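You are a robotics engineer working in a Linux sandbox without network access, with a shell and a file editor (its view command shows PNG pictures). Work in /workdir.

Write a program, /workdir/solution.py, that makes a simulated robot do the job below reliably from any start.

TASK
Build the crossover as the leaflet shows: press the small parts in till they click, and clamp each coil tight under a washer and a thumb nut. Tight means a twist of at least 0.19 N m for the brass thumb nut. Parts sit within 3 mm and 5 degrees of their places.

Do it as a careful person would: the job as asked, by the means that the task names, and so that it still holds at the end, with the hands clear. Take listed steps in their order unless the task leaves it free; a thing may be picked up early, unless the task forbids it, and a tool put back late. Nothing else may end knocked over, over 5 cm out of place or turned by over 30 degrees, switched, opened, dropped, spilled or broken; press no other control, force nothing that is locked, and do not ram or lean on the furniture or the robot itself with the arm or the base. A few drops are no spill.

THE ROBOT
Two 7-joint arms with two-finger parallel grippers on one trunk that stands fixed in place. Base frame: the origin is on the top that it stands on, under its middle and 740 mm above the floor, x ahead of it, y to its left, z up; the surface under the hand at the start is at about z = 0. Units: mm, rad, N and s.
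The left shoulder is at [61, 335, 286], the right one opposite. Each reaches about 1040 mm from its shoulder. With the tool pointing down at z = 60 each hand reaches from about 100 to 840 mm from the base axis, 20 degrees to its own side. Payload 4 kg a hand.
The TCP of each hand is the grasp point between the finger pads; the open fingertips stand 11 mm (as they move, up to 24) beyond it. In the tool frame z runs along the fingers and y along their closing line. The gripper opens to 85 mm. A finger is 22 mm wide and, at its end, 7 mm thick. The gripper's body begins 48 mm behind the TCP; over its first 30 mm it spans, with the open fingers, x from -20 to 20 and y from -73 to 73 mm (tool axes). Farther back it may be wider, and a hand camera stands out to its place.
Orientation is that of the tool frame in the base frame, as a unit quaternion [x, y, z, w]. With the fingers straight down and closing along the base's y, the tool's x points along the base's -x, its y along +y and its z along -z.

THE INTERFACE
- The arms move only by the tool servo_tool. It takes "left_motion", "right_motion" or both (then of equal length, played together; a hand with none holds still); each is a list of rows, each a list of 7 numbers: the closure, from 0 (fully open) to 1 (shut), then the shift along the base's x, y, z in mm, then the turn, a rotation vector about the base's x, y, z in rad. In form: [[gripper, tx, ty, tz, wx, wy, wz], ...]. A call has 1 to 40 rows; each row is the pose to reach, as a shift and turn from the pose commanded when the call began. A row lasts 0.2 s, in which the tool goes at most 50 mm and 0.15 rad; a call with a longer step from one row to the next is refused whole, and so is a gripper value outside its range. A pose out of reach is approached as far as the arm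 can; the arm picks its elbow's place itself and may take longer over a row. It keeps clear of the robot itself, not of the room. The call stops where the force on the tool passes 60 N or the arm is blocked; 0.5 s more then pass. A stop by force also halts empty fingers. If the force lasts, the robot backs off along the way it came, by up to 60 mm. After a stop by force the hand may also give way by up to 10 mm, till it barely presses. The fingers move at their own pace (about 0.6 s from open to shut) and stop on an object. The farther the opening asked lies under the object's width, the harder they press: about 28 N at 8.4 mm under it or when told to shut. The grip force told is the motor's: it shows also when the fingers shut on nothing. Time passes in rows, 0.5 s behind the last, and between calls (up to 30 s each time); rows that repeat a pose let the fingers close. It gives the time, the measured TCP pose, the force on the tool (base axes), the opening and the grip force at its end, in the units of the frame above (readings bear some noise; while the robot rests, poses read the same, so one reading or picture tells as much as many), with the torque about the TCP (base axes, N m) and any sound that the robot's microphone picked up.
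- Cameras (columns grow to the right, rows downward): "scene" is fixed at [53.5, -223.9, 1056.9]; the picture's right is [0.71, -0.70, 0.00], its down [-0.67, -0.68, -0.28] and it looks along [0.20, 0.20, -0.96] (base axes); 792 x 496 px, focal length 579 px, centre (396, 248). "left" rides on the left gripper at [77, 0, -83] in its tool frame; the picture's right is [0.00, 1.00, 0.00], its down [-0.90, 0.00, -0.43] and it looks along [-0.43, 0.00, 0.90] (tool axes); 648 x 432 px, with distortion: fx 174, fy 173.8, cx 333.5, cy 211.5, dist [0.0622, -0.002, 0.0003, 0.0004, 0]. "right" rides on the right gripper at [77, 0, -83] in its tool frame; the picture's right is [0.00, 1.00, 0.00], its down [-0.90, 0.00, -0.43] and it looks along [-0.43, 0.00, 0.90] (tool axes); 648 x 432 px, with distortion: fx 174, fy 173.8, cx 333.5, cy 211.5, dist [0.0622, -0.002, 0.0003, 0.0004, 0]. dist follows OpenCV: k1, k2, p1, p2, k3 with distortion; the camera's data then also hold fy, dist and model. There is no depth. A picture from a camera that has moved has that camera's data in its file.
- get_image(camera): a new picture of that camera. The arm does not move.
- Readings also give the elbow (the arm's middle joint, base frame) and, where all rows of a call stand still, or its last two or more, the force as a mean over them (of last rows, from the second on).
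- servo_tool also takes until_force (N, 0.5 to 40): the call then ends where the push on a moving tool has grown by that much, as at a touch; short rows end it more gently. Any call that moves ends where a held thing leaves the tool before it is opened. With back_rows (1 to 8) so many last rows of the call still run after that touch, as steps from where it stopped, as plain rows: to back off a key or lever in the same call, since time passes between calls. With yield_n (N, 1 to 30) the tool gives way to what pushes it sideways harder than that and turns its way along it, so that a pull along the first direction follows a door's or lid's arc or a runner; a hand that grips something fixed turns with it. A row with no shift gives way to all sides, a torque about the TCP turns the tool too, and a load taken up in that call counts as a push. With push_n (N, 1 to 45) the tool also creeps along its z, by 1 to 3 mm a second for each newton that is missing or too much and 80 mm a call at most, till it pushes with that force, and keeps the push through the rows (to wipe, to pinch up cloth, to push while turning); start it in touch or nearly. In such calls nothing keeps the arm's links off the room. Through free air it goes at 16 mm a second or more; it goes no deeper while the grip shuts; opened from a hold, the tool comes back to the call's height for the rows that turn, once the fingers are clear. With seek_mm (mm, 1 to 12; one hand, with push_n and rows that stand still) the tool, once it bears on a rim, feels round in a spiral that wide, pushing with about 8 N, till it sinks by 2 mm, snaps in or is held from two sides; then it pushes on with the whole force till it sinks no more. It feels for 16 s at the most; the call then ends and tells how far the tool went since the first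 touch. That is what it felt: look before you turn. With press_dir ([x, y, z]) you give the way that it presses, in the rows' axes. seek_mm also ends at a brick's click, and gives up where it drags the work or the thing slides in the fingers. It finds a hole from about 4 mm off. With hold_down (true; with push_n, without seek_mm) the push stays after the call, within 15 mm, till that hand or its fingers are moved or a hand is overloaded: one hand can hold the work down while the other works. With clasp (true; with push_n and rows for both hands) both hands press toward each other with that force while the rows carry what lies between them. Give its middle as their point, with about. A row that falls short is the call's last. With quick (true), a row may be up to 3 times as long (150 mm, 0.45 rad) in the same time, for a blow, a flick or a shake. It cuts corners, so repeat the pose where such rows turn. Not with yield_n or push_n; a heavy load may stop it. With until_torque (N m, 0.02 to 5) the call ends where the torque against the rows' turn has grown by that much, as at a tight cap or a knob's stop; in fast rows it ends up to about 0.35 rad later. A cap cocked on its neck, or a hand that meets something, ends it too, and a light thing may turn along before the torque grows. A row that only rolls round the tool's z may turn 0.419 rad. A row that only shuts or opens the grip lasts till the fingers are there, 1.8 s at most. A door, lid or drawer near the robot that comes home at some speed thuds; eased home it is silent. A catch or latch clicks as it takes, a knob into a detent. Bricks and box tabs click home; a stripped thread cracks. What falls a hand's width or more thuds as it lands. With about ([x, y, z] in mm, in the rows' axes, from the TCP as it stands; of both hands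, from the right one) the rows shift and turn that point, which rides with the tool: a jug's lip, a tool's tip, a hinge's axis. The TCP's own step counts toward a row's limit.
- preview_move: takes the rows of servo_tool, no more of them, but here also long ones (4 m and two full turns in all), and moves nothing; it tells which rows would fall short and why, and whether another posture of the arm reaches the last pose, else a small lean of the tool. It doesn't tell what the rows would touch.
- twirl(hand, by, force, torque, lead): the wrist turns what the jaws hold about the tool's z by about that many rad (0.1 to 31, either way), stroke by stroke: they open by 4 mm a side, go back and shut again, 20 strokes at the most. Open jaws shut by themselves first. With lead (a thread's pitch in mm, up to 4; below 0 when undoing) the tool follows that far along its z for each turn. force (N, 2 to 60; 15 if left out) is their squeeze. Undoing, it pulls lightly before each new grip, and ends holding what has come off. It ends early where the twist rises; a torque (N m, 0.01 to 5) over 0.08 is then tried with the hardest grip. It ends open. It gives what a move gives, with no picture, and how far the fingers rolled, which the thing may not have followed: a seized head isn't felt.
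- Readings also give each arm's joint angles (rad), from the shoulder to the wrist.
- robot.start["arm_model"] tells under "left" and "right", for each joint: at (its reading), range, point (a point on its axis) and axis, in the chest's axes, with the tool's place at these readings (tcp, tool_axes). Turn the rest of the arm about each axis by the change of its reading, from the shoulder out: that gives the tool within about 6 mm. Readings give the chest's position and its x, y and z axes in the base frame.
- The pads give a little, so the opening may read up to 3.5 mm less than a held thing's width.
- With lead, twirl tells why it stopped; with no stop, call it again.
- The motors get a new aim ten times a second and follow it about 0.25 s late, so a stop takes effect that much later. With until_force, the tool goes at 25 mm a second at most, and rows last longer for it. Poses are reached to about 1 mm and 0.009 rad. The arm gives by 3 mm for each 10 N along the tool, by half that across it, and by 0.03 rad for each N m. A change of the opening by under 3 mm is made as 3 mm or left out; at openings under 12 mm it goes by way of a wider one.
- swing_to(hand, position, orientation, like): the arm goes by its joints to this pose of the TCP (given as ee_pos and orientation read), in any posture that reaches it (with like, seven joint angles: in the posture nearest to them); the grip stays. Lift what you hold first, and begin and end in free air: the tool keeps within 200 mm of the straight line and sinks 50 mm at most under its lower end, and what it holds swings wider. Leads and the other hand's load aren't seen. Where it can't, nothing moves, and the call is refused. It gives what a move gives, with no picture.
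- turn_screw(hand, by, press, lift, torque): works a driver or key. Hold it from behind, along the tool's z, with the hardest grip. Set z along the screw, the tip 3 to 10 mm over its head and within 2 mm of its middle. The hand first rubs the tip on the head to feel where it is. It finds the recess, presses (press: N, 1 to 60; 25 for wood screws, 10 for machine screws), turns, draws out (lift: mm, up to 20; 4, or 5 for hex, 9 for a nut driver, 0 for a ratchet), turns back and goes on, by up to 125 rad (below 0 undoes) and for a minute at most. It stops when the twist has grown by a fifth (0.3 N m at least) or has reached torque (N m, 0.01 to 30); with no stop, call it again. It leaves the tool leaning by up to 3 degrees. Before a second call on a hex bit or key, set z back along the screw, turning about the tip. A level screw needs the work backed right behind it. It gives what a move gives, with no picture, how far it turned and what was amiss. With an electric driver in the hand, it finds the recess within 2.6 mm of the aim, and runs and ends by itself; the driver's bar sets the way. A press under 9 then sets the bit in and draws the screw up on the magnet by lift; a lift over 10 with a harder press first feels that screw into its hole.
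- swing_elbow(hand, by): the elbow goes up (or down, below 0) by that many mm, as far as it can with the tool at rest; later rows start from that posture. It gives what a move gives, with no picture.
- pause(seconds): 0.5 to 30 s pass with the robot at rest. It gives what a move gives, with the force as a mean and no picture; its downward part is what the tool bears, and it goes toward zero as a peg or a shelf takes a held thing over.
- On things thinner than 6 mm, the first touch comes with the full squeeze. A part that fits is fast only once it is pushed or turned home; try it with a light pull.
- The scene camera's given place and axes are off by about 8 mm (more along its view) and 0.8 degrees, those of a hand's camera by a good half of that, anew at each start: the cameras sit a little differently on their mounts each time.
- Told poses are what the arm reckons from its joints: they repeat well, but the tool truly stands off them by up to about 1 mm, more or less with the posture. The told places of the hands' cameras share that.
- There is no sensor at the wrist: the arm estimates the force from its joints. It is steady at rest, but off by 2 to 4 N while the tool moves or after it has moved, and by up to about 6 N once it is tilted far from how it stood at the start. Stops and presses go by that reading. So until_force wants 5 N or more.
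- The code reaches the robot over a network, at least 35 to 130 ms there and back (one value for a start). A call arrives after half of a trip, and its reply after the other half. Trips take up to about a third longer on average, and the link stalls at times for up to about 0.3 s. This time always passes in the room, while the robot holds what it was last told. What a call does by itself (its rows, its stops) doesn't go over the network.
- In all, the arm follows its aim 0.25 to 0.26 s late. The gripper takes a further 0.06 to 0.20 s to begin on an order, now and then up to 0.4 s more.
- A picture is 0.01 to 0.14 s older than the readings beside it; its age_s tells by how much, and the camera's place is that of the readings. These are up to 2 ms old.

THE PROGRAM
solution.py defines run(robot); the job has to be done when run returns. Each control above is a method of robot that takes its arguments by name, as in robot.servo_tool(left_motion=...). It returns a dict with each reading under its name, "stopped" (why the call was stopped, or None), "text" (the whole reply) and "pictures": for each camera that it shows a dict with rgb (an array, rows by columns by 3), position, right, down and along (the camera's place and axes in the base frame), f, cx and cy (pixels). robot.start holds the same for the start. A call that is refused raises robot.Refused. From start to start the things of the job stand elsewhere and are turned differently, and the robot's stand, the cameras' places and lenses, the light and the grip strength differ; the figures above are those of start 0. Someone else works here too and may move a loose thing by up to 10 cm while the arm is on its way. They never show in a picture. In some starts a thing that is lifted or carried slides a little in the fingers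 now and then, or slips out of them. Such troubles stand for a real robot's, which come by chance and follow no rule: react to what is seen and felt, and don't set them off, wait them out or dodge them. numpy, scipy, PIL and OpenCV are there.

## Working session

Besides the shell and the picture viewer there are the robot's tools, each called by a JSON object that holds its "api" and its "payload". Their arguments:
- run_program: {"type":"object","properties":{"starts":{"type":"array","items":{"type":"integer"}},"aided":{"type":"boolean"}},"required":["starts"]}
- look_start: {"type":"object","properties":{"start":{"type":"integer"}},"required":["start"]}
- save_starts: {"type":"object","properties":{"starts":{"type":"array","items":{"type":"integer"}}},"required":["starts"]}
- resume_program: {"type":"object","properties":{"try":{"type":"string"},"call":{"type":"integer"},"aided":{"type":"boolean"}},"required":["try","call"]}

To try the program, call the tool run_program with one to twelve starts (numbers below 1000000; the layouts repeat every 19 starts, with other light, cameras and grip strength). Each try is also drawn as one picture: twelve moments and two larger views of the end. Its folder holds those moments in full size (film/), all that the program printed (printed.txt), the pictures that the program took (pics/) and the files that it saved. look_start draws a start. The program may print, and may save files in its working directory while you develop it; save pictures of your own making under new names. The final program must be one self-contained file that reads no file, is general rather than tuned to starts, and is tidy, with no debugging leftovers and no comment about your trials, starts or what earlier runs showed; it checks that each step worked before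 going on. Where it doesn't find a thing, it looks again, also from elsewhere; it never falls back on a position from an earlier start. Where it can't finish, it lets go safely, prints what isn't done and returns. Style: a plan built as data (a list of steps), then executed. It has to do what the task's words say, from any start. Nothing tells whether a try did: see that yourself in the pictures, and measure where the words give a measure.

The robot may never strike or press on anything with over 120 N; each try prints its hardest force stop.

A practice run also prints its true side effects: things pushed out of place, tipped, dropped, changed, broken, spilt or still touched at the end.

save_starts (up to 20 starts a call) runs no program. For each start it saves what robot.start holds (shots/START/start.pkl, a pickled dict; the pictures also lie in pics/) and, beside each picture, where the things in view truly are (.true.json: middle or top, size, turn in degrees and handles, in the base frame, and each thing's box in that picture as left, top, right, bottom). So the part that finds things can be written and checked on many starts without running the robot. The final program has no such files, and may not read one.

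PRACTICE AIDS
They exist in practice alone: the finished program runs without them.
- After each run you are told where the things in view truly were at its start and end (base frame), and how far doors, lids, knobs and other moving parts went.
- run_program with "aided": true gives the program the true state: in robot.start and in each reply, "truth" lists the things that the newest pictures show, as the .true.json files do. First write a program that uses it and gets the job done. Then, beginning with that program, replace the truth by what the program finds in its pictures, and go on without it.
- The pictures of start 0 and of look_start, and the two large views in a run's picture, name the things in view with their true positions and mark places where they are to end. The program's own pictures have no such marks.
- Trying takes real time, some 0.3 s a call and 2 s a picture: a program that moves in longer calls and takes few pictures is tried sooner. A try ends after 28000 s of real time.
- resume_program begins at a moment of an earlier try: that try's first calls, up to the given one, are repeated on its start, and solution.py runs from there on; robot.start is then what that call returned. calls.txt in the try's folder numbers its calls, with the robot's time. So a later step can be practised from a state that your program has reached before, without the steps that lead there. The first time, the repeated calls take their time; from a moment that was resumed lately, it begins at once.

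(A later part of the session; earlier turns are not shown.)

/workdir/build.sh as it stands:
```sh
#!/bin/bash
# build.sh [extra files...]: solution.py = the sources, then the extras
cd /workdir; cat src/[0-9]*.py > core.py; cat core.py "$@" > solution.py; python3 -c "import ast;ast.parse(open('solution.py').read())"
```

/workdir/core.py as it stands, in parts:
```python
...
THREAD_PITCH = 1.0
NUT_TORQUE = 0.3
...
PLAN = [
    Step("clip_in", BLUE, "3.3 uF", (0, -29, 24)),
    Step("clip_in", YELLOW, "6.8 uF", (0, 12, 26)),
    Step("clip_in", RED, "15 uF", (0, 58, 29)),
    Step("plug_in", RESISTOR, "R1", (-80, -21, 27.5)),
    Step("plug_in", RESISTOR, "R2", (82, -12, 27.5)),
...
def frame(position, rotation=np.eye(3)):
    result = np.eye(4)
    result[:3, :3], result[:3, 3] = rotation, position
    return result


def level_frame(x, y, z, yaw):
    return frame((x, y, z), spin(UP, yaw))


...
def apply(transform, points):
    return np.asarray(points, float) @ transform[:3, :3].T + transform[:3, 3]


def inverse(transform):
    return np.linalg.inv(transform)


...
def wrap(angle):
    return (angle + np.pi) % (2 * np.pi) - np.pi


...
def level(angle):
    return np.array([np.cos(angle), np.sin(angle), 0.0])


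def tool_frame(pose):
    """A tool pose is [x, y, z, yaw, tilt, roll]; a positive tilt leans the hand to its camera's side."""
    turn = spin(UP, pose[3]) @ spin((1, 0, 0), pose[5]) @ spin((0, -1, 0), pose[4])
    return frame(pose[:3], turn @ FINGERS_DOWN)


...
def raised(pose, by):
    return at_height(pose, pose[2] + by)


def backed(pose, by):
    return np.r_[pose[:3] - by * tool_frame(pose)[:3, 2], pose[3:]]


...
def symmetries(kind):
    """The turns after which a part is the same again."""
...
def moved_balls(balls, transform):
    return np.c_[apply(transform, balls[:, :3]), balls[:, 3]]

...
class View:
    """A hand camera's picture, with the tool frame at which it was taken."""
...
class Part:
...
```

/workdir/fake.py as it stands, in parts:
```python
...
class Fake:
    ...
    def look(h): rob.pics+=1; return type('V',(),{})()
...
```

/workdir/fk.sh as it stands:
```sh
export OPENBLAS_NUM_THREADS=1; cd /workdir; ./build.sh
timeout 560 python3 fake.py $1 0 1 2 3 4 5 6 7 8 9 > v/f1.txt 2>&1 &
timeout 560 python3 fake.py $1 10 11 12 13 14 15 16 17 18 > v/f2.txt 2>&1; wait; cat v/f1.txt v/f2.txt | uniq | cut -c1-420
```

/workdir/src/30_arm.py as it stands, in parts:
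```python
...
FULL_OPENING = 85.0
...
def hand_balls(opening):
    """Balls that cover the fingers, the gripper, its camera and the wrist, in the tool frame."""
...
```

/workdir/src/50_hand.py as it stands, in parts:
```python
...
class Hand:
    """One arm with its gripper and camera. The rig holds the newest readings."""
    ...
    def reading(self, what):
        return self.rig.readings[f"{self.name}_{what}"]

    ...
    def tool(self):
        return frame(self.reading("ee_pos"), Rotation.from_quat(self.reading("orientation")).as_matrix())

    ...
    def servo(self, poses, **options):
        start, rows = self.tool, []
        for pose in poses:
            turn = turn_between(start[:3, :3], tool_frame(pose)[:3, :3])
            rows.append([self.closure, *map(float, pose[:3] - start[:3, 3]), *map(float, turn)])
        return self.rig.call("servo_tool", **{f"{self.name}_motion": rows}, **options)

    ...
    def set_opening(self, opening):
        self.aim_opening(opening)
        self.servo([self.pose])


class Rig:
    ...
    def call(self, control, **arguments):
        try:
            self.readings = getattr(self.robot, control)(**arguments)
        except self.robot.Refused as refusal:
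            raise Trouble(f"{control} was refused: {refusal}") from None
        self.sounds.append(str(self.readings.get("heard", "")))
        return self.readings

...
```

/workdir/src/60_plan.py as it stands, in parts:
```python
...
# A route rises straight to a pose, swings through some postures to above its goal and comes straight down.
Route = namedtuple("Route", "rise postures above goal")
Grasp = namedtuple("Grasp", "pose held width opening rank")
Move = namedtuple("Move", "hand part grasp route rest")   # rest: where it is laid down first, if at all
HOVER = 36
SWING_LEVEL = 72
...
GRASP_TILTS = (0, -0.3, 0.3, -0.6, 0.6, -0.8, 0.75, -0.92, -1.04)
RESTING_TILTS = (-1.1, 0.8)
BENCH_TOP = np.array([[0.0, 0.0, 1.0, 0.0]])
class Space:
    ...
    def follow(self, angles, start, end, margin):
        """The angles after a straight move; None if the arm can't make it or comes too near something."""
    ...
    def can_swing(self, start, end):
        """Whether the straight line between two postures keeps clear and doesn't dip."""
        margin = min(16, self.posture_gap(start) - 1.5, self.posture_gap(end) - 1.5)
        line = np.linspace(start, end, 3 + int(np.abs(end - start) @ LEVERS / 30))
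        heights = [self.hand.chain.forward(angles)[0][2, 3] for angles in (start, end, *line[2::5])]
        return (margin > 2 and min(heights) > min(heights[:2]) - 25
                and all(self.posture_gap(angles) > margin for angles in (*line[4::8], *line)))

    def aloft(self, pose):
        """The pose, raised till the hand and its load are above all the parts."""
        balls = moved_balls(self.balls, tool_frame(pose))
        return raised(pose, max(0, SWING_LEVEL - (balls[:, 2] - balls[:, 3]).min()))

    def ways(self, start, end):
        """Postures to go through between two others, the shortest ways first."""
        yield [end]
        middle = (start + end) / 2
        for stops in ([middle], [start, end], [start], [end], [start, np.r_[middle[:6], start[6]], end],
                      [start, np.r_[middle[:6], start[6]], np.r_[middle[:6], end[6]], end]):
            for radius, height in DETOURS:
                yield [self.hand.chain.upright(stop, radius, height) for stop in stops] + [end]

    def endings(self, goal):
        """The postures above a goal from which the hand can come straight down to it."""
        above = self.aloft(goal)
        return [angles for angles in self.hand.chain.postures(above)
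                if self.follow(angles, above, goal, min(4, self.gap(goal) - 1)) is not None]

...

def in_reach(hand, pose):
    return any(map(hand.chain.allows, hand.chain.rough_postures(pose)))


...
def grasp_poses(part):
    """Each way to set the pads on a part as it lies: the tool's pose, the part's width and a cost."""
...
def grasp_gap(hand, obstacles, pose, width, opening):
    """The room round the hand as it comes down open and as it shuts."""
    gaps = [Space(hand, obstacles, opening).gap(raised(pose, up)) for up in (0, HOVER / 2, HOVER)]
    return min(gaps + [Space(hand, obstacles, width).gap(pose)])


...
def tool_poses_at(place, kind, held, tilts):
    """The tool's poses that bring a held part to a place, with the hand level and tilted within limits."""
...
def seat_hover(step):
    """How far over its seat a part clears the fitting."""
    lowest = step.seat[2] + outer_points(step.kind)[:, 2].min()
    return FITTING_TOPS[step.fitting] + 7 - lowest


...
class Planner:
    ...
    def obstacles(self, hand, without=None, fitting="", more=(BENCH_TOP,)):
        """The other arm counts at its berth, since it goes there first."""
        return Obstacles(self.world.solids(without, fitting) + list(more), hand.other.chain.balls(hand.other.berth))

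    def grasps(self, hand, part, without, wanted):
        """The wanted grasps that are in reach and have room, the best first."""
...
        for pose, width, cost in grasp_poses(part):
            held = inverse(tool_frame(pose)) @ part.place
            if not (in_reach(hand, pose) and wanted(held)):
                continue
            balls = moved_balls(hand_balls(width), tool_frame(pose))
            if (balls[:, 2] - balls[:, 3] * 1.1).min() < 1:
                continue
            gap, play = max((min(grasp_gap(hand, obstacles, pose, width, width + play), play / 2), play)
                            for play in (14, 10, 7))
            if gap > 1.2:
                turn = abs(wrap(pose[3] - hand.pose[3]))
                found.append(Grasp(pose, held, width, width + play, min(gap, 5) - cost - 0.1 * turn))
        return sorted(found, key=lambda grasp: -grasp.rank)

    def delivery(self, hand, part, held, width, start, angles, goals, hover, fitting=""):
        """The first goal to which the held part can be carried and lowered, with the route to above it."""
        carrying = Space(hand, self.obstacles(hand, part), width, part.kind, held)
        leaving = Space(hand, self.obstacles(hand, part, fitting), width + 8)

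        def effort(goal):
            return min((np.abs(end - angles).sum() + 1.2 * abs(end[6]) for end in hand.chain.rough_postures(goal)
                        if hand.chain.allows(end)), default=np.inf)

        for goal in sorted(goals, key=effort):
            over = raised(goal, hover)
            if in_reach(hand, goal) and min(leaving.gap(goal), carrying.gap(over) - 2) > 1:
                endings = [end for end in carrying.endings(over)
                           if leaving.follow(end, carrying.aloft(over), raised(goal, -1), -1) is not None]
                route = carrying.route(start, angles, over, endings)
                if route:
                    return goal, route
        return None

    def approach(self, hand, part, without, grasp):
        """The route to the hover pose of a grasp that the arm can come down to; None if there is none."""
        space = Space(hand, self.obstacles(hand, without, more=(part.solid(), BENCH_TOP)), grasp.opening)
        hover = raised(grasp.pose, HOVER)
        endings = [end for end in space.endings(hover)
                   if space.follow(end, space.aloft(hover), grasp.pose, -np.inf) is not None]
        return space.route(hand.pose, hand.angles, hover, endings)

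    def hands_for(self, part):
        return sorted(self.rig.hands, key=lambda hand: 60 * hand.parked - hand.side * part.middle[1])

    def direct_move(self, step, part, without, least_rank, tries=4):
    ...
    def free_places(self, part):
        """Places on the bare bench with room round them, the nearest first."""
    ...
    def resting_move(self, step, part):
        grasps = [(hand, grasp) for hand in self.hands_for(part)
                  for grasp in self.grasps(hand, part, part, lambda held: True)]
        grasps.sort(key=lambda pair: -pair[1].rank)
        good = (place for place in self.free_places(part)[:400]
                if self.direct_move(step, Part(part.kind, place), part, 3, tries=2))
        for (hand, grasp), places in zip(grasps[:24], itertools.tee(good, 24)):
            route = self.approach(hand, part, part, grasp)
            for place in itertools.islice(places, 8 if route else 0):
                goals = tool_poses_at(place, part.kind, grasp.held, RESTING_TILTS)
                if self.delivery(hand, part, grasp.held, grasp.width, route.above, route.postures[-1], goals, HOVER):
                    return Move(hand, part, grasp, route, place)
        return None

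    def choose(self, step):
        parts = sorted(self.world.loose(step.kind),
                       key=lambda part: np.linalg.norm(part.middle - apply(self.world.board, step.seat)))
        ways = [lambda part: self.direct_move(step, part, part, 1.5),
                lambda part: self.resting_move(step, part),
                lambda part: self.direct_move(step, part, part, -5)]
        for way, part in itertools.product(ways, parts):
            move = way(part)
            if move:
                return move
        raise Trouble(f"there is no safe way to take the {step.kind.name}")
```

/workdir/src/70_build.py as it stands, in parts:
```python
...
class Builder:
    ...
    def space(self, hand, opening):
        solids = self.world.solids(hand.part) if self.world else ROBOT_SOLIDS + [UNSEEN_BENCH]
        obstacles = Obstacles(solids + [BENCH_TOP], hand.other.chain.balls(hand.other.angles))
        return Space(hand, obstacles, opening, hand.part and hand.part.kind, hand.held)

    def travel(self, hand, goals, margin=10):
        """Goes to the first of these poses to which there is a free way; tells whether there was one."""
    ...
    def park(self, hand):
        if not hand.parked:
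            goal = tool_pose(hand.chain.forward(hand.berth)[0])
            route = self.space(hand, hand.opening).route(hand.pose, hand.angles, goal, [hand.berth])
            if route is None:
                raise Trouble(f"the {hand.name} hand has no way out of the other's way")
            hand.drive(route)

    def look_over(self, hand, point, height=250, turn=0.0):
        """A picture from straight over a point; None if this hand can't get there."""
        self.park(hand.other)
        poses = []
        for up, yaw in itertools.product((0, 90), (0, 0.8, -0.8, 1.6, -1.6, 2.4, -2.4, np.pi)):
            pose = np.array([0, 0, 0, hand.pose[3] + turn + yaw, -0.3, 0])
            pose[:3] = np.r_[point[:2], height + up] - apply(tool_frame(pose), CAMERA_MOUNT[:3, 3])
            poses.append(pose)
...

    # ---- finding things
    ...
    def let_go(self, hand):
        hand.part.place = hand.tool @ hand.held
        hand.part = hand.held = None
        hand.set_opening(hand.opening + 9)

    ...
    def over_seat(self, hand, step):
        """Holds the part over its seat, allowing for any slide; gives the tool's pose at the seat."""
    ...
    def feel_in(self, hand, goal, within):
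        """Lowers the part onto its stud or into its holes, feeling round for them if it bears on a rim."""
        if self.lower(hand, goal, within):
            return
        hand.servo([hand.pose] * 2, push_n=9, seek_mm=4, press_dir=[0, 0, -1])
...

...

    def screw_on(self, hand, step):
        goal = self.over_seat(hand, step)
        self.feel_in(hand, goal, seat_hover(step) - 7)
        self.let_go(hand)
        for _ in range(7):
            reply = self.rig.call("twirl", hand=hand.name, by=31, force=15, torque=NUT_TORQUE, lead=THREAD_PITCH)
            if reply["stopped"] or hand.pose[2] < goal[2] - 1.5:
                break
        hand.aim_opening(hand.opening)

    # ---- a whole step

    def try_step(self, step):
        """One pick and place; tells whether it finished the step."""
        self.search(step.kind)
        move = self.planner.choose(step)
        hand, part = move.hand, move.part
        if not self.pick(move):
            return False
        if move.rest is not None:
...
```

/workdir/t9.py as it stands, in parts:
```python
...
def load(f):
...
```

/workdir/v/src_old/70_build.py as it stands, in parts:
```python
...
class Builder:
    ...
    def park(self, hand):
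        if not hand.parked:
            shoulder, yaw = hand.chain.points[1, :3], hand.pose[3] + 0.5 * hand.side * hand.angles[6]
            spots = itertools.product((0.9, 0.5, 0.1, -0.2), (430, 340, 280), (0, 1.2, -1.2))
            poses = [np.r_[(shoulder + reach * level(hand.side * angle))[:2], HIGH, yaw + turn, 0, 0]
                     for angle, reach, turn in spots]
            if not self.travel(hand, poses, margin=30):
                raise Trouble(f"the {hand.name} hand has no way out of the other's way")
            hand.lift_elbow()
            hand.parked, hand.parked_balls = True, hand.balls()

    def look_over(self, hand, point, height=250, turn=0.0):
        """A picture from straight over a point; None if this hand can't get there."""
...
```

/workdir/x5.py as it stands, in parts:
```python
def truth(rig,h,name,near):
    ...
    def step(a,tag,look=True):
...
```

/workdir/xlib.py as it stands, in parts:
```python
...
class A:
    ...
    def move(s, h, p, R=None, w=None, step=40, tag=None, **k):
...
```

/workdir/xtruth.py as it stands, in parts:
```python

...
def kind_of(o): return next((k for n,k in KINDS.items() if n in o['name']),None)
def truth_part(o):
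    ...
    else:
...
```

View /workdir/v/a.png

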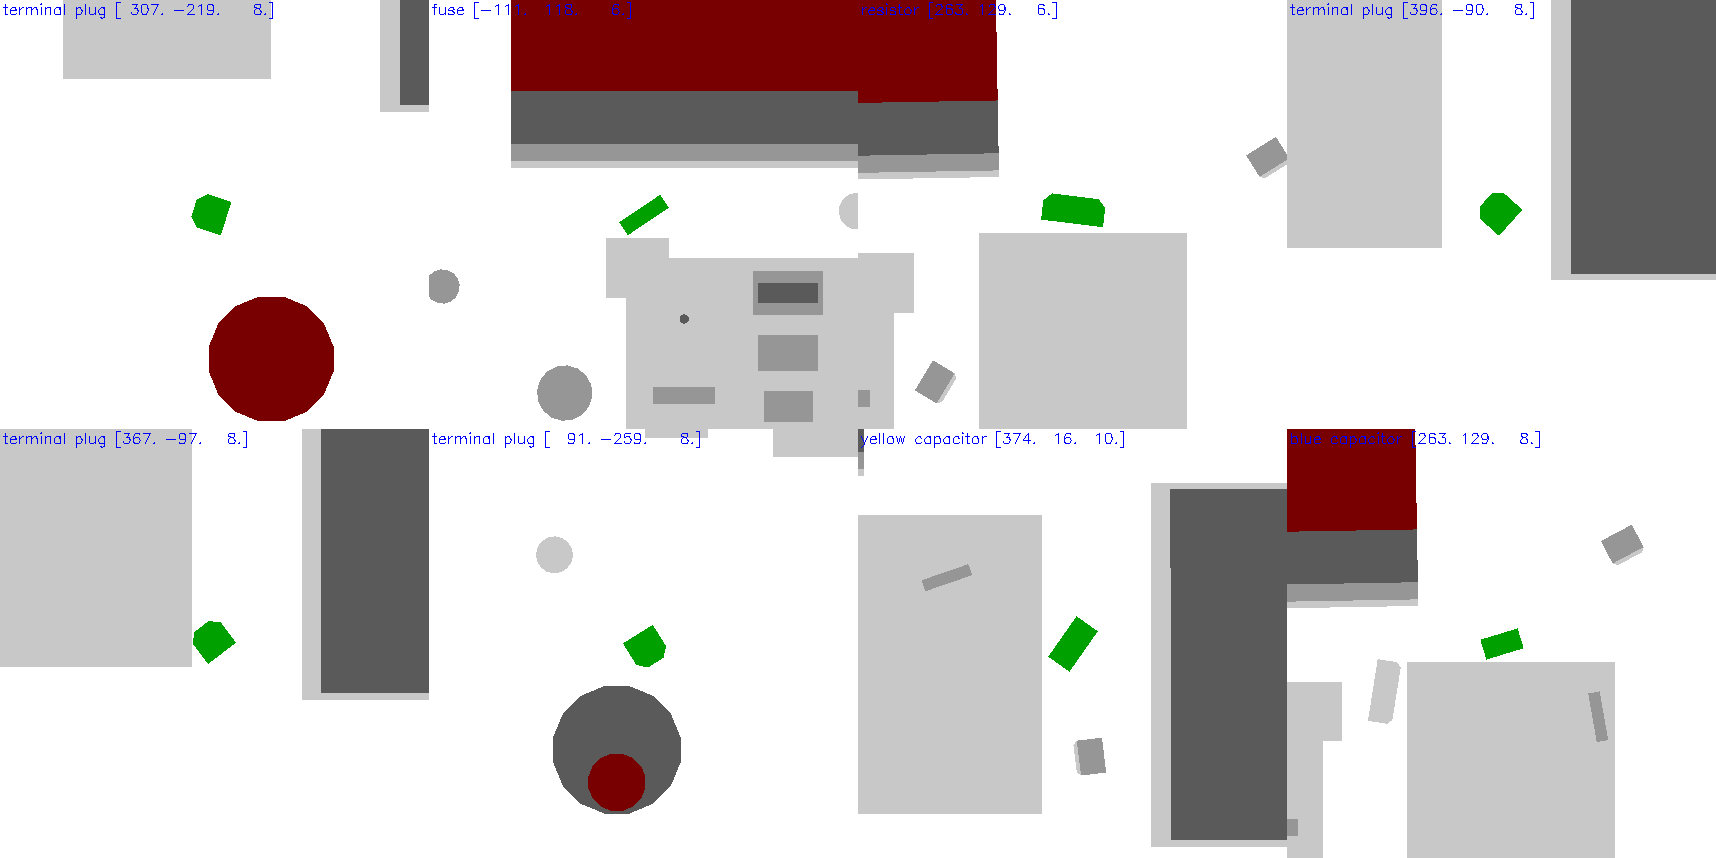

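```bash
cd /workdir; python3 - <<'E'
p='src/60_plan.py'; s=open(p).read()
i=s.index('    def aloft(self'); j=s.index('    def ways(self')
s=s[:i]+'''    def aloft(self, pose):
        """Poses near this one from which a swing may begin: with the hand and its load above all parts, if it can be."""
        balls = moved_balls(self.balls, tool_frame(pose))
        up = max(0, SWING_LEVEL - (balls[:, 2] - balls[:, 3]).min())
        return [raised(pose, up), backed(pose, up / np.cos(pose[4])), raised(pose, up + 50), backed(pose, 50), pose]

'''+s[j:]
i=s.index('    def endings(self'); j=s.index('def in_reach')
s=s[:i]+'''    def endings(self, goal, onward):
        """The poses and postures from which the hand can come straight to a goal, and go on from there."""
        for above in self.aloft(goal):
            found = []
            for angles in self.hand.chain.postures(above):
                after = self.follow(angles, above, goal, min(4, self.gap(goal) - 1))
                if after is not None and onward(after) is not None:
                    found.append((above, angles))
            if found:
                return found
        return []

    def route(self, start, angles, goal, onward=lambda angles: angles, endings=None):
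        """A free way from a pose and its angles to a goal; None if there is none."""
        endings = sorted(endings or self.endings(goal, onward), key=lambda end: np.abs(end[1] - angles).sum())
        for (above, end), rise in itertools.product(endings, self.aloft(start)):
            first = angles if np.allclose(rise, start) else self.follow(angles, start, rise, min(4, self.gap(start) - 1))
            for postures in self.ways(first, end) if first is not None else ():
                if all(self.can_swing(*leg) for leg in zip([first] + postures, postures)):
                    return Route(rise, postures, above, goal)
        return None


'''+s[j:]
i=s.index('                endings = [end for end in carrying.endings(over)'); j=s.index('                if route:\n                    return goal, route')
s=s[:i]+'''                route = carrying.route(start, angles, over, lambda end: leaving.follow(end, over, raised(goal, -1), -1))
'''+s[j:]
i=s.index('        endings = [end for end in space.endings(hover)'); j=s.index('    def hands_for')
s=s[:i]+'''        return space.route(hand.pose, hand.angles, hover, lambda end: space.follow(end, hover, grasp.pose, -np.inf))

'''+s[j:]
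i=s.index('        obstacles, found = self.obstacles(hand, without, more=()), []'); j=s.index('    def delivery(self')
s=s[:i]+'''        obstacles, found = self.obstacles(hand, without, more=()), []
        for middle, width, cost in grasp_poses(part):
            balls = moved_balls(hand_balls(width), tool_frame(middle))
            if (balls[:, 2] - balls[:, 3] * 1.1).min() < 1 or not in_reach(hand, middle):
                continue
            for aside in GRASP_SHIFTS:
                pose = np.r_[middle[:3] + aside * np.cos(middle[4]) * level(middle[3]), middle[3:]]
                held = inverse(tool_frame(pose)) @ part.place
                if not wanted(held):
                    break
                gap, play = max((min(grasp_gap(hand, obstacles, pose, width, width + play), play / 2), play)
                                for play in (14, 10, 7, 5))
                if gap > 1.2:
                    rank = min(gap, 5) - cost - 0.25 * abs(aside) - 0.1 * abs(wrap(pose[3] - hand.pose[3]))
                    found.append(Grasp(pose, held, width, width + play, rank))
                if gap > 4 or gap < -9:
                    break
        return sorted(found, key=lambda grasp: -grasp.rank)

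'''+s[j:]
s=s.replace("RESTING_TILTS =","GRASP_SHIFTS = (0, 4, -4, 7.5, -7.5)\nRESTING_TILTS =")
i=s.index('        good = (place for place'); j=s.index('    def choose(self')
s=s[:i]+'''        places = self.free_places(part)

        @functools.cache
        def good(index):
            return self.direct_move(step, Part(part.kind, places[index]), part, 3, tries=2) is not None

        routes = ((hand, grasp, self.approach(hand, part, part, grasp)) for hand, grasp in grasps)
        for hand, grasp, route in itertools.islice((entry for entry in routes if entry[2]), 10):
            for index, place in enumerate(places):
                goals = [goal for goal in tool_poses_at(place, part.kind, grasp.held, RESTING_TILTS) if in_reach(hand, goal)]
                if goals and good(index) and self.delivery(hand, part, grasp.held, grasp.width, route.above,
                                                           route.postures[-1], goals, HOVER):
                    return Move(hand, part, grasp, route, place)
        return None

'''+s[j:]
open(p,'w').write(s)
p='src/70_build.py'; s=open(p).read()
s=s.replace("goal, [hand.berth])","goal, endings=[(goal, hand.berth)])")
open(p,'w').write(s)
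E
time bash fk.sh 0
```

```text
0 0 7s sim 618 calls 345 pics 86 prep 0s/22p r:blue *l:yell l:yell r:red *l:resi l:resi l:resi(t-0.9 r1.5) l:fuse *r:term r:term *l:term(t0.3 r1.6) l:term l:larg l:smal l:wash r:wash l:thum r:thum
1 0 8s sim 688 calls 359 pics 88 prep 0s/22p r:blue r:yell *l:red l:red *l:resi r:resi *r:resi r:resi l:fuse r:term *l:term *l:term l:term l:larg r:smal r:wash l:wash l:thum l:thum
2 0 6s sim 658 calls 345 pics 84 prep 0s/22p l:blue l:yell *l:red l:red r:resi l:resi r:fuse l:term *r:term(t0.3 r1.6) l:term l:larg l:smal r:wash *l:wash r:wash l:thum r:thum
3 0 17s sim 688 calls 381 pics 91 prep 0s/21p r:blue l:yell *l:red l:red *l:resi l:resi *r:resi l:resi *l:fuse(t-0.3 r0.7) l:fuse *l:term[8s] l:term *r:term l:term l:larg l:smal l:wash l:wash l:thum *r:thum r:thum
4 0 9s sim 595 calls 327 pics 86 prep 0s/22p r:blue l:yell r:red *r:resi r:resi *r:resi r:resi l:fuse *l:term l:term *r:term r:term l:larg l:smal l:wash l:wash l:thum l:thum
5 0 8s sim 612 calls 335 pics 82 prep 0s/22p r:blue r:yell r:red l:resi none r:fuse *l:term r:term *l:term r:term l:larg *r:smal r:smal r:wash *l:wash l:wash r:thum r:thum
6 0 9s sim 678 calls 361 pics 88 prep 0s/22p r:blue r:yell r:red *r:resi r:resi *l:resi l:resi r:fuse *l:term r:term *r:term(t-0.3 r-4.2) l:term l:larg r:smal r:wash l:wash l:thum *r:thum r:thum
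7 0 21s sim 675 calls 382 pics 92 prep 0s/22p r:blue r:yell *r:red r:red l:resi *l:resi *l:resi[14s] r:resi r:fuse *r:term l:term *r:term l:term l:larg l:smal *r:wash r:wash *r:wash r:wash l:thum l:thum
8 0 15s sim 689 calls 370 pics 88 prep 0s/22p r:blue l:yell *r:red r:red *l:resi[4s] l:resi *r:resi l:resi l:fuse *l:term l:term *l:term(t0.0 r1.9) l:term l:larg r:smal r:wash l:wash r:thum l:thum
9 0 8s sim 655 calls 345 pics 85 prep 0s/21p r:blue r:yell r:red *r:resi l:resi *l:resi l:resi r:fuse *r:term[4s] r:term *r:term l:term l:larg r:smal l:wash r:wash l:thum l:thum
10 0 8s sim 633 calls 336 pics 86 prep 0s/22p *l:blue l:blue r:yell r:red *r:resi r:resi *r:resi l:resi r:fuse l:term *l:term r:term l:larg l:smal l:wash r:wash l:thum l:thum
IN: there is no way to bring the terminal plug to IN
11 0 8s sim 609 calls 325 pics 81 prep 0s/21p l:blue l:yell r:red l:resi *l:resi l:resi *l:fuse l:fuse l:term l:term *l:term l:term r:larg l:smal l:wash none l:thum r:thum
12 0 12s sim 625 calls 340 pics 83 prep 2s/21p r:blue r:yell(t0.0 r1.6) r:red *r:resi[3s] l:resi *r:resi r:resi r:fuse l:term *r:term l:term *r:larg r:larg none r:wash *r:wash r:wash r:thum r:thum
13 0 5s sim 658 calls 356 pics 88 prep 0s/22p r:blue r:yell *r:red l:red *l:resi l:resi *l:resi l:resi l:fuse *r:term l:term *r:term l:term l:larg l:smal r:wash l:wash l:thum r:thum
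14 0 9s sim 628 calls 342 pics 86 prep 0s/22p r:blue r:yell(t0.0 r2.1) r:red r:resi *l:resi l:resi r:fuse *r:term r:term *r:term l:term l:larg l:smal r:wash *l:wash r:wash l:thum l:thum
15 0 7s sim 686 calls 361 pics 88 prep 0s/22p *l:blue(t0.0 r1.3) r:blue l:yell *l:red l:red r:resi *l:resi l:resi r:fuse *l:term l:term *r:term r:term l:larg l:smal l:wash r:wash r:thum l:thum
16 0 11s sim 649 calls 345 pics 88 prep 0s/22p r:blue r:yell l:red *l:resi l:resi *r:resi r:resi l:fuse *r:term r:term *r:term l:term l:larg l:smal l:wash r:wash r:thum *r:thum r:thum
17 0 12s sim 647 calls 347 pics 85 prep 0s/21p r:blue l:yell l:red *l:resi l:resi *r:resi r:resi l:fuse l:term *l:term l:term l:larg l:smal r:wash l:wash r:thum *l:thum r:thum
18 0 3s sim 478 calls 275 pics 76 prep 0s/22p r:blue r:yell(t0.0 r2.2) r:red l:resi none r:fuse *r:term l:term r:term(t-0.9 r1.7) l:larg l:smal l:wash l:wash l:thum r:thum
real	1m48.604s
user	3m4.204s
sys	0m0.340s
```

```bash
cd /workdir; python3 - <<'E'
p='src/60_plan.py'; s=open(p).read()
s=s.replace('"rise postures above goal")','"rise postures above goal arrival")')
s=s.replace("found.append((above, angles))","found.append((above, angles, after))")
s=s.replace("for (above, end), rise in","for (above, end, arrival), rise in").replace("Route(rise, postures, above, goal)","Route(rise, postures, above, goal, arrival)")
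s=s.replace("route.above, route.postures[-1],","route.goal, route.arrival,").replace('''route.above,
                                                           route.postures[-1], goals''','''route.goal,
                                                           route.arrival, goals''')
open(p,'w').write(s)
p='src/70_build.py'; s=open(p).read()
s=s.replace("endings=[(goal, hand.berth)]","endings=[(goal, hand.berth, hand.berth)]")
s=s.replace('''        return hand.look() if self.travel(hand, poses) else None
''','''        if not self.travel(hand, poses, margin=30):
            return None
        if hand.opening < FULL_OPENING - 5:
            hand.set_opening(FULL_OPENING)
        return hand.look()
''')
i=s.index('    def screw_on'); j=s.index('    # ---- a whole step')
s=s[:i]+'''    def screw_on(self, hand, step):
        goal = self.over_seat(hand, step)
        self.feel_in(hand, goal, seat_hover(step) - 6)
        width = hand.opening
        self.let_go(hand)
        for _ in range(7):
            reply = self.rig.call("twirl", hand=hand.name, by=31, force=15, torque=NUT_TORQUE, lead=THREAD_PITCH)
            print("   twirl", reply["stopped"], reply.get("fingers rolled"), (hand.pose[:3] - goal[:3]).round(1))
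            if reply["stopped"] or hand.pose[2] < goal[2] - 1.5:
                break
        hand.set_opening(0)
        log = [(round(hand.opening, 2), hand.reading("wrist_torque")[2])]
        for _ in range(8):
            hand.servo([hand.pose - (0, 0, 0, 0.06, 0, 0)] * 3)
            log.append((round(hand.opening, 2), hand.reading("wrist_torque")[2]))
        hand.set_opening(width + 10)
        print("   tighten", width, log, hand.reading("wrist_torque")[2], self.rig.sounds[-12:])

'''+s[j:]
open(p,'w').write(s)
E
cat > xlog.py <<'E'

# ---- logging of every view, for offline work
import pickle, sys, time as _time
np.set_printoptions(suppress=True, linewidth=200, precision=2)
LOG = dict(views=[], notes=[])
_look = Hand.look
def _logged_look(self):
    reply = self.rig.robot.get_image(camera=self.name)
    v = View(reply["pictures"][self.name], self.tool[:3, 3], self.opening, self.mount)
    v.truth = reply.get("truth"); v.index = len(LOG['views']) + 1
    d = {k: x for k, x in vars(v).items() if k != 'rgb'}
    b = BUILDER[0]
    d.update(hand=self.name, caller=sys._getframe(1).f_code.co_name, part=self.part and self.part.kind.name, held=self.held, time=self.rig.readings['time'],
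             board=self.board, step=STEP[0], parts=b.world and [(p.kind.name, p.place.copy(), p.fitting) for p in b.world.parts],
             other=self.other.angles, angles=self.angles)
    LOG['views'].append(d)
    return v
Hand.look = _logged_look
BUILDER, STEP = [None], [None]
_init = Builder.__init__
def _init2(self, robot):
    _init(self, robot); BUILDER[0] = self
Builder.__init__ = _init2
_do = Builder.do
def _do2(self, step):
    STEP[0] = PLAN.index(step); print(f"-- {STEP[0]} {step.kind.name} t={self.rig.readings['time']:.0f} view {len(LOG['views'])} call {len(self.rig.sounds)}"); _do(self, step)
Builder.do = _do2
_pick = Builder.pick
def _pick2(self, move):
    print(f"   pick {move.hand.name} at {move.part.middle.round(0)} yaw/tilt {move.grasp.pose[3:5]} w {move.grasp.width} rank {move.grasp.rank:.1f} rest {None if move.rest is None else move.rest[:2, 3].round(0)}")
    return _pick(self, move)
Builder.pick = _pick2
_run = run
def run(robot):
    t0 = _time.time()
    try:
        _run(robot)
    finally:
        b = BUILDER[0]
        LOG['cal'] = {h.name: (h.mount, h.board) for h in b.rig.hands}
        LOG['leaflet'] = b.world and b.world.leaflet
        LOG['start'] = {k: v for k, v in robot.start.items() if k != 'pictures'}
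        pickle.dump(LOG, open('log.pkl', 'wb'))
        print('real', round(_time.time() - t0), 's; sounds', [s for s in b.rig.sounds if s not in ('', 'None')][-5:])
E
cat > xaid.py <<'E'

def _truths(views): return [o for v in views for o in (v.truth['things'] if isinstance(v.truth, dict) else v.truth or [])]
def find_leaflet(world, views):
    lf = [o for o in _truths(views) if o['name'] == 'leaflet' and abs(apply(inverse(world.board), o['centre'])[0]) < 200]
    return level_frame(*lf[0]['centre'][:2], 0, np.radians(lf[0]['yaw']))
def update_parts(world, views):
    for o in _truths(views):
        if kind_of(o):
            p = truth_part(o)
            if all(np.linalg.norm(q.middle - p.middle) > 6 for q in world.parts): world.parts.append(p)
def _near(kind, middle, view):
    c = [truth_part(o) for o in _truths([view]) if kind_of(o) == kind]
    return min(c, key=lambda p: np.linalg.norm(p.middle - middle), default=None)
def measure_part(world, part, view):
    p = _near(part.kind, part.middle, view)
    if p is None or np.linalg.norm(p.middle - part.middle) > 15:
        print('   not there', p and p.middle); return False
    part.place = min((p.place @ s for s in symmetries(part.kind) + ([] if part.kind.shape == 'block' else [frame((0, 0, 0), np.diag([-1., -1, 1]))])), key=lambda m: np.abs(m - part.place).sum())
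    if part.kind.shape == 'disc': part.place = frame(p.middle, part.place[:3, :3] if False else _KEEP[0][:3, :3])
    return True
_mp = measure_part; _KEEP = [None]
def measure_part(world, part, view):
    _KEEP[0] = part.place; return _mp(world, part, view)
def measure_held(hand, view, first=False):
    m = (hand.tool @ hand.held)[:3, 3]
    o = min([o for o in _truths([view]) if kind_of(o) == hand.part.kind], key=lambda o: np.linalg.norm(o['centre'] - m), default=None)
    if o:
        c = apply(hand.tool @ hand.held, [0, 0, -4 if hand.part.kind.pitch else 0]); d = o['centre'] - c
        print('   held off', d, 'yaw', o['yaw'], 'tilt', o['tilt'], 'w', hand.opening)
        if np.linalg.norm(d) > 1.6: return inverse(hand.tool) @ frame(d) @ hand.tool @ hand.held
    return hand.held
def is_seated(part, view):
    o = min([o for o in _truths([view]) if kind_of(o) == part.kind], key=lambda o: np.linalg.norm(o['centre'] - part.middle), default=None)
    print('   seated', o and (o['centre'] - part.middle, o['yaw'], o['tilt']), [s for s in BUILDER[0].rig.sounds if s not in ('', 'None')])
    return True
E
export OPENBLAS_NUM_THREADS=1; ./build.sh; python3 fake.py 0 1 7 11; ./build.sh xtruth.py xlog.py xaid.py
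```

```text
   twirl twist None [ 0.  0. -1.]
   tighten 26 [(26, 0.0), (26, 0.0), (26, 0.0), (26, 0.0), (26, 0.0), (26, 0.0), (26, 0.0), (26, 0.0), (26, 0.0)] 0.0 ['snap', 'snap', 'snap', 'snap', 'snap', 'snap', 'snap', 'snap', 'snap', 'snap', 'snap', 'snap']
   twirl twist None [ 0.  0. -1.]
   tighten 26 [(26, 0.0), (26, 0.0), (26, 0.0), (26, 0.0), (26, 0.0), (26, 0.0), (26, 0.0), (26, 0.0), (26, 0.0)] 0.0 ['snap', 'snap', 'snap', 'snap', 'snap', 'snap', 'snap', 'snap', 'snap', 'snap', 'snap', 'snap']
1 0 9s sim 708 calls 379 pics 88 prep 0s/22p r:blue r:yell *l:red l:red *l:resi r:resi *r:resi r:resi l:fuse r:term *l:term *l:term l:term l:larg r:smal r:wash l:wash l:thum l:thum
   twirl twist None [ 0.  0. -1.]
   tighten 26 [(26, 0.0), (26, 0.0), (26, 0.0), (26, 0.0), (26, 0.0), (26, 0.0), (26, 0.0), (26, 0.0), (26, 0.0)] 0.0 ['snap', 'snap', 'snap', 'snap', 'snap', 'snap', 'snap', 'snap', 'snap', 'snap', 'snap', 'snap']
   twirl twist None [ 0.  0. -1.]
   tighten 26 [(26, 0.0), (26, 0.0), (26, 0.0), (26, 0.0), (26, 0.0), (26, 0.0), (26, 0.0), (26, 0.0), (26, 0.0)] 0.0 ['snap', 'snap', 'snap', 'snap', 'snap', 'snap', 'snap', 'snap', 'snap', 'snap', 'snap', 'snap']
7 0 21s sim 696 calls 401 pics 92 prep 0s/22p r:blue r:yell *r:red r:red l:resi *l:resi *l:resi[14s] r:resi r:fuse *r:term l:term *r:term l:term l:larg l:smal *r:wash r:wash *r:wash r:wash l:thum l:thum
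   twirl twist None [ 0.  0. -1.]
   tighten 26 [(26, 0.0), (26, 0.0), (26, 0.0), (26, 0.0), (26, 0.0), (26, 0.0), (26, 0.0), (26, 0.0), (26, 0.0)] 0.0 ['snap', 'snap', 'snap', 'snap', 'snap', 'snap', 'snap', 'snap', 'snap', 'snap', 'snap', 'snap']
   twirl twist None [ 0.  0. -1.]
   tighten 26 [(26, 0.0), (26, 0.0), (26, 0.0), (26, 0.0), (26, 0.0), (26, 0.0), (26, 0.0), (26, 0.0), (26, 0.0)] 0.0 ['snap', 'snap', 'snap', 'snap', 'snap', 'snap', 'snap', 'snap', 'snap', 'snap', 'snap', 'snap']
11 0 9s sim 619 calls 334 pics 79 prep 0s/21p l:blue l:yell r:red l:resi *l:resi l:resi *l:fuse l:fuse r:term *l:term l:term r:larg l:smal l:wash none l:thum r:thum
```

{"api": "run_program", "payload": {"starts": [0,1], "aided": true}}

```text
start 0: the program crashed; ended at 75 s after 37 calls; force stops 0; side effects: none; picture: runs/015_start0/film.png
truly, at the start (base frame, mm): large copper coil middle [207.0, 44.0, 13.0], turned 41.0 degrees; nylon clamp washer middle [429.0, 192.0, 4.0], turned -27.0 degrees; small copper coil middle [531.0, 335.0, 10.0], turned 8.0 degrees; nylon clamp washer middle [197.0, 178.0, 4.0], turned -165.0 degrees; brass thumb nut middle [485.0, 184.0, 8.0], turned 79.0 degrees; brass thumb nut middle [311.0, 302.0, 8.0], turned 37.0 degrees; red capacitor middle [482.0, -258.0, 25.0], turned -42.0 degrees; yellow capacitor middle [265.0, -360.0, 10.0], turned -149.0 degrees; blue capacitor middle [543.0, -306.0, 8.0], turned -144.0 degrees; cartridge fuse middle [226.0, -199.0, 6.0], turned -132.0 degrees; ceramic resistor middle [410.0, -376.0, 7.0], turned -151.0 degrees; ceramic resistor middle [131.0, -104.0, 7.0], turned -11.0 degrees; terminal plug middle [241.0, -134.0, 8.0], turned -97.0 degrees; terminal plug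 middle [416.0, -154.0, 8.0], turned 99.0 degrees; leaflet middle [640.0, 27.0, 133.0], turned -89.0 degrees; crossover board middle [390.0, 20.0, 27.0], turned -90.0 degrees
truly, at the end (base frame, mm): large copper coil middle [207.0, 44.0, 13.0], turned 41.0 degrees; nylon clamp washer middle [429.0, 192.0, 4.0], turned -27.0 degrees; small copper coil middle [531.0, 335.0, 10.0], turned 8.0 degrees; nylon clamp washer middle [197.0, 178.0, 4.0], turned -165.0 degrees; brass thumb nut middle [485.0, 184.0, 8.0], turned 79.0 degrees; brass thumb nut middle [311.0, 302.0, 8.0], turned 37.0 degrees; red capacitor middle [482.0, -258.0, 25.0], turned -42.0 degrees; yellow capacitor middle [265.0, -360.0, 10.0], turned -149.0 degrees; blue capacitor middle [543.0, -306.0, 8.0], turned -144.0 degrees; cartridge fuse middle [226.0, -199.0, 6.0], turned -132.0 degrees; ceramic resistor middle [410.0, -376.0, 7.0], turned -151.0 degrees; ceramic resistor middle [131.0, -104.0, 7.0], turned -11.0 degrees; terminal plug middle [241.0, -134.0, 8.0], turned -97.0 degrees; terminal plug middle [416.0, -154.0, 8.0], turned 99.0 degrees; crossover board middle [390.0, 20.0, 27.0], turned -90.0 degrees; leaflet middle [640.0, 27.0, 133.0], turned -89.0 degrees
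real 65 s; sounds []
Traceback (most recent call last):
  File "solution.py", line 1425, in run
    _run(robot)
    ~~~~^^^^^^^
  File "solution.py", line 1364, in run
    builder.prepare()
    ~~~~~~~~~~~~~~~^^
  File "solution.py", line 1131, in prepare
    self.world.leaflet, self.world.leaflet_half = find_leaflet(self.world, [view for _, view in views]), LEAFLET_HALF + 3
                                                  ~~~~~~~~~~~~^^^^^^^^^^^^^^^^^^^^^^^^^^^^^^^^^^^^^^^^^
  File "solution.py", line 1437, in find_leaflet
    return level_frame(*lf[0]['centre'][:2], 0, np.radians(lf[0]['yaw']))
                        ~~^^^
IndexError: list index out of range

start 1: the program ran to its end; ended at 536 s after 298 calls; force stops 0; side effects: none; picture: runs/015_start1/film.png
truly, at the start (base frame, mm): large copper coil middle [573.0, 322.0, 13.0], turned 1.0 degrees; nylon clamp washer middle [283.0, 225.0, 4.0], turned -77.0 degrees; small copper coil middle [181.0, 238.0, 10.0], turned 122.0 degrees; nylon clamp washer middle [245.0, 38.0, 4.0], turned -25.0 degrees; brass thumb nut middle [395.0, 264.0, 8.0], turned -106.0 degrees; brass thumb nut middle [319.0, 292.0, 8.0], turned 85.0 degrees; red capacitor middle [306.0, -364.0, 13.0], turned -52.0 degrees; yellow capacitor middle [396.0, -314.0, 22.0], turned -177.0 degrees; blue capacitor middle [210.0, -73.0, 8.0], turned 83.0 degrees; cartridge fuse middle [169.0, 91.0, 6.0], turned 129.0 degrees; ceramic resistor middle [369.0, -387.0, 7.0], turned -100.0 degrees; ceramic resistor middle [172.0, -183.0, 7.0], turned -140.0 degrees; terminal plug middle [172.0, -283.0, 8.0], turned -18.0 degrees; terminal plug middle [250.0, -107.0, 8.0], turned 179.0 degrees; leaflet middle [633.0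, 0.0, 133.0], turned -90.0 degrees; spine board middle [390.0, -436.0, 50.0], turned 0.0 degrees
truly, at the end (base frame, mm): large copper coil middle [573.0, 322.0, 13.0], turned 1.0 degrees; nylon clamp washer middle [283.0, 225.0, 4.0], turned -77.0 degrees; small copper coil middle [181.0, 238.0, 10.0], turned 122.0 degrees; nylon clamp washer middle [245.0, 38.0, 4.0], turned -25.0 degrees; brass thumb nut middle [395.0, 264.0, 8.0], turned -106.0 degrees; brass thumb nut middle [319.0, 292.0, 8.0], turned 85.0 degrees; red capacitor middle [306.0, -364.0, 13.0], turned -52.0 degrees; yellow capacitor middle [396.0, -314.0, 22.0], turned -177.0 degrees; blue capacitor middle [361.0, 21.0, 29.0], turned 90.0 degrees; cartridge fuse middle [169.0, 91.0, 6.0], turned 129.0 degrees; ceramic resistor middle [369.0, -387.0, 7.0], turned -100.0 degrees; ceramic resistor middle [172.0, -183.0, 7.0], turned -140.0 degrees; terminal plug middle [172.0, -283.0, 8.0], turned -18.0 degrees; terminal plug middle [250.0, -107.0, 8.0], turned 179.0 degrees; deflector board middle [340.0, -544.0, 50.0], turned 0.0 degrees; long divider middle [390.0, -508.0, 50.0], turned 0.0 degrees
-- 0 blue capacitor t=112 view 22 call 31
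   pick right at [210. -73.   8.] yaw/tilt [1.45 0.  ] w 16 rank 4.9 rest None
   held off [-0.14  0.02  0.  ] yaw 83.0 tilt 1 w 16.0
   held off [-0.3   0.52  0.6 ] yaw 90.0 tilt 1 w 16.0
3.3 uF: the right hand fell short
   pick left at [361.  21.  29.] yaw/tilt [-3.14  0.6 ] w 30 rank 2.1 rest [259. -20.]
3.3 uF: the fingers didn't get the blue capacitor squarely
   pick right at [361.  21.  29.] yaw/tilt [-3.14  0.6 ] w 30 rank 1.9 rest [259. -20.]
3.3 uF: the fingers didn't get the blue capacitor squarely
   pick left at [361.  21.  29.] yaw/tilt [-3.14  0.6 ] w 30 rank 1.9 rest [259. -20.]
3.3 uF: the fingers didn't get the blue capacitor squarely
   pick right at [361.  21.  29.] yaw/tilt [-3.14  0.6 ] w 30 rank 1.9 rest [259. -20.]
3.3 uF: the fingers didn't get the blue capacitor squarely
   pick left at [361.  21.  29.] yaw/tilt [-3.14  0.6 ] w 30 rank 1.9 rest [259. -20.]
3.3 uF: the fingers didn't get the blue capacitor squarely
   pick right at [361.  21.  29.] yaw/tilt [-3.14  0.6 ] w 30 rank 1.9 rest [259. -20.]
3.3 uF: the fingers didn't get the blue capacitor squarely
   pick left at [361.  21.  29.] yaw/tilt [-3.14  0.6 ] w 30 rank 1.9 rest [259. -20.]
3.3 uF: the fingers didn't get the blue capacitor squarely
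   pick right at [361.  21.  29.] yaw/tilt [-3.14  0.6 ] w 30 rank 1.9 rest [259. -20.]
3.3 uF: the fingers didn't get the blue capacitor squarely
   pick left at [361.  21.  29.] yaw/tilt [-3.14  0.6 ] w 30 rank 1.9 rest [259. -20.]
3.3 uF: the fingers didn't get the blue capacitor squarely
   pick right at [361.  21.  29.] yaw/tilt [-3.14  0.6 ] w 30 rank 1.9 rest [259. -20.]
3.3 uF: the fingers didn't get the blue capacitor squarely
   pick left at [361.  21.  29.] yaw/tilt [-3.14  0.6 ] w 30 rank 1.9 rest [259. -20.]
3.3 uF: the fingers didn't get the blue capacitor squarely
Stopped: the blue capacitor could not be fitted
Not done: blue capacitor at 3.3 uF
Not done: yellow capacitor at 6.8 uF
Not done: red capacitor at 15 uF
Not done: resistor at R1
Not done: resistor at R2
Not done: fuse at 2 A
Not done: terminal plug at IN
Not done: terminal plug at OUT
Not done: large coil at left stud
Not done: small coil at right stud
Not done: washer at left stud
Not done: washer at right stud
Not done: thumb nut at left stud
Not done: thumb nut at right stud
real 386 s; sounds []
```

```bash
cd /workdir; sed -n 28,62p runs/015_start1/calls.txt; ls runs/015_start1/ runs/015_start1/pics | head -30; python3 - <<'E'
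import pickle
L=pickle.load(open('/workdir/runs/015_start0/log.pkl','rb'))
for v in L['views'][:4]: print(v['hand'],v['tool'][:3,3].round(),[(o['name'],o['centre']) for o in v['truth'] if 'leaf' in o['name']], type(v['truth']))
E
```

```text
28 62.0 s swing_to
29 62.1 s get_image
30 65.4 s swing_to
31 65.6 s get_image
32 67.6 s swing_to
33 67.7 s get_image
34 71.6 s swing_to
35 71.8 s get_image
36 80.1 s swing_to
37 80.2 s get_image
38 83.8 s swing_to
39 83.9 s get_image
40 86.2 s swing_to
41 86.3 s get_image
42 90.8 s swing_to
43 91.0 s get_image
44 94.7 s swing_to
45 99.6 s swing_to
46 104.4 s swing_to
47 104.5 s get_image
48 107.6 s swing_to
49 107.7 s get_image
50 109.6 s swing_to
51 109.8 s get_image
52 112.3 s swing_to
53 112.4 s get_image
54 120.2 s swing_to
55 121.0 s servo_tool
56 122.5 s servo_tool
57 127.2 s swing_to
58 131.8 s swing_to
59 132.8 s servo_tool
60 132.9 s get_image
61 133.9 s servo_tool
62 134.7 s servo_tool
runs/015_start1/:
calls.txt
film
film.png
log.pkl
pics
printed.txt
solution.py

runs/015_start1/pics:
000_left.json
000_left.png
000_right.json
000_right.png
000_scene.json
000_scene.png
004_left.json
004_left.png
007_right.json
007_right.png
013_left.json
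013_left.png
015_left.json
015_left.png
018_left.json
018_left.png
020_left.json
020_left.png
023_left.json
023_left.png
left [330. 150. 335.] [] <class 'list'>
right [ 330. -150.  335.] [] <class 'list'>
left [423.  23. 105.] [('leaflet', [640.0, 27.0, 133.0])] <class 'list'>
left [397.  24.  95.] [('leaflet', [640.0, 27.0, 133.0])] <class 'list'>
```

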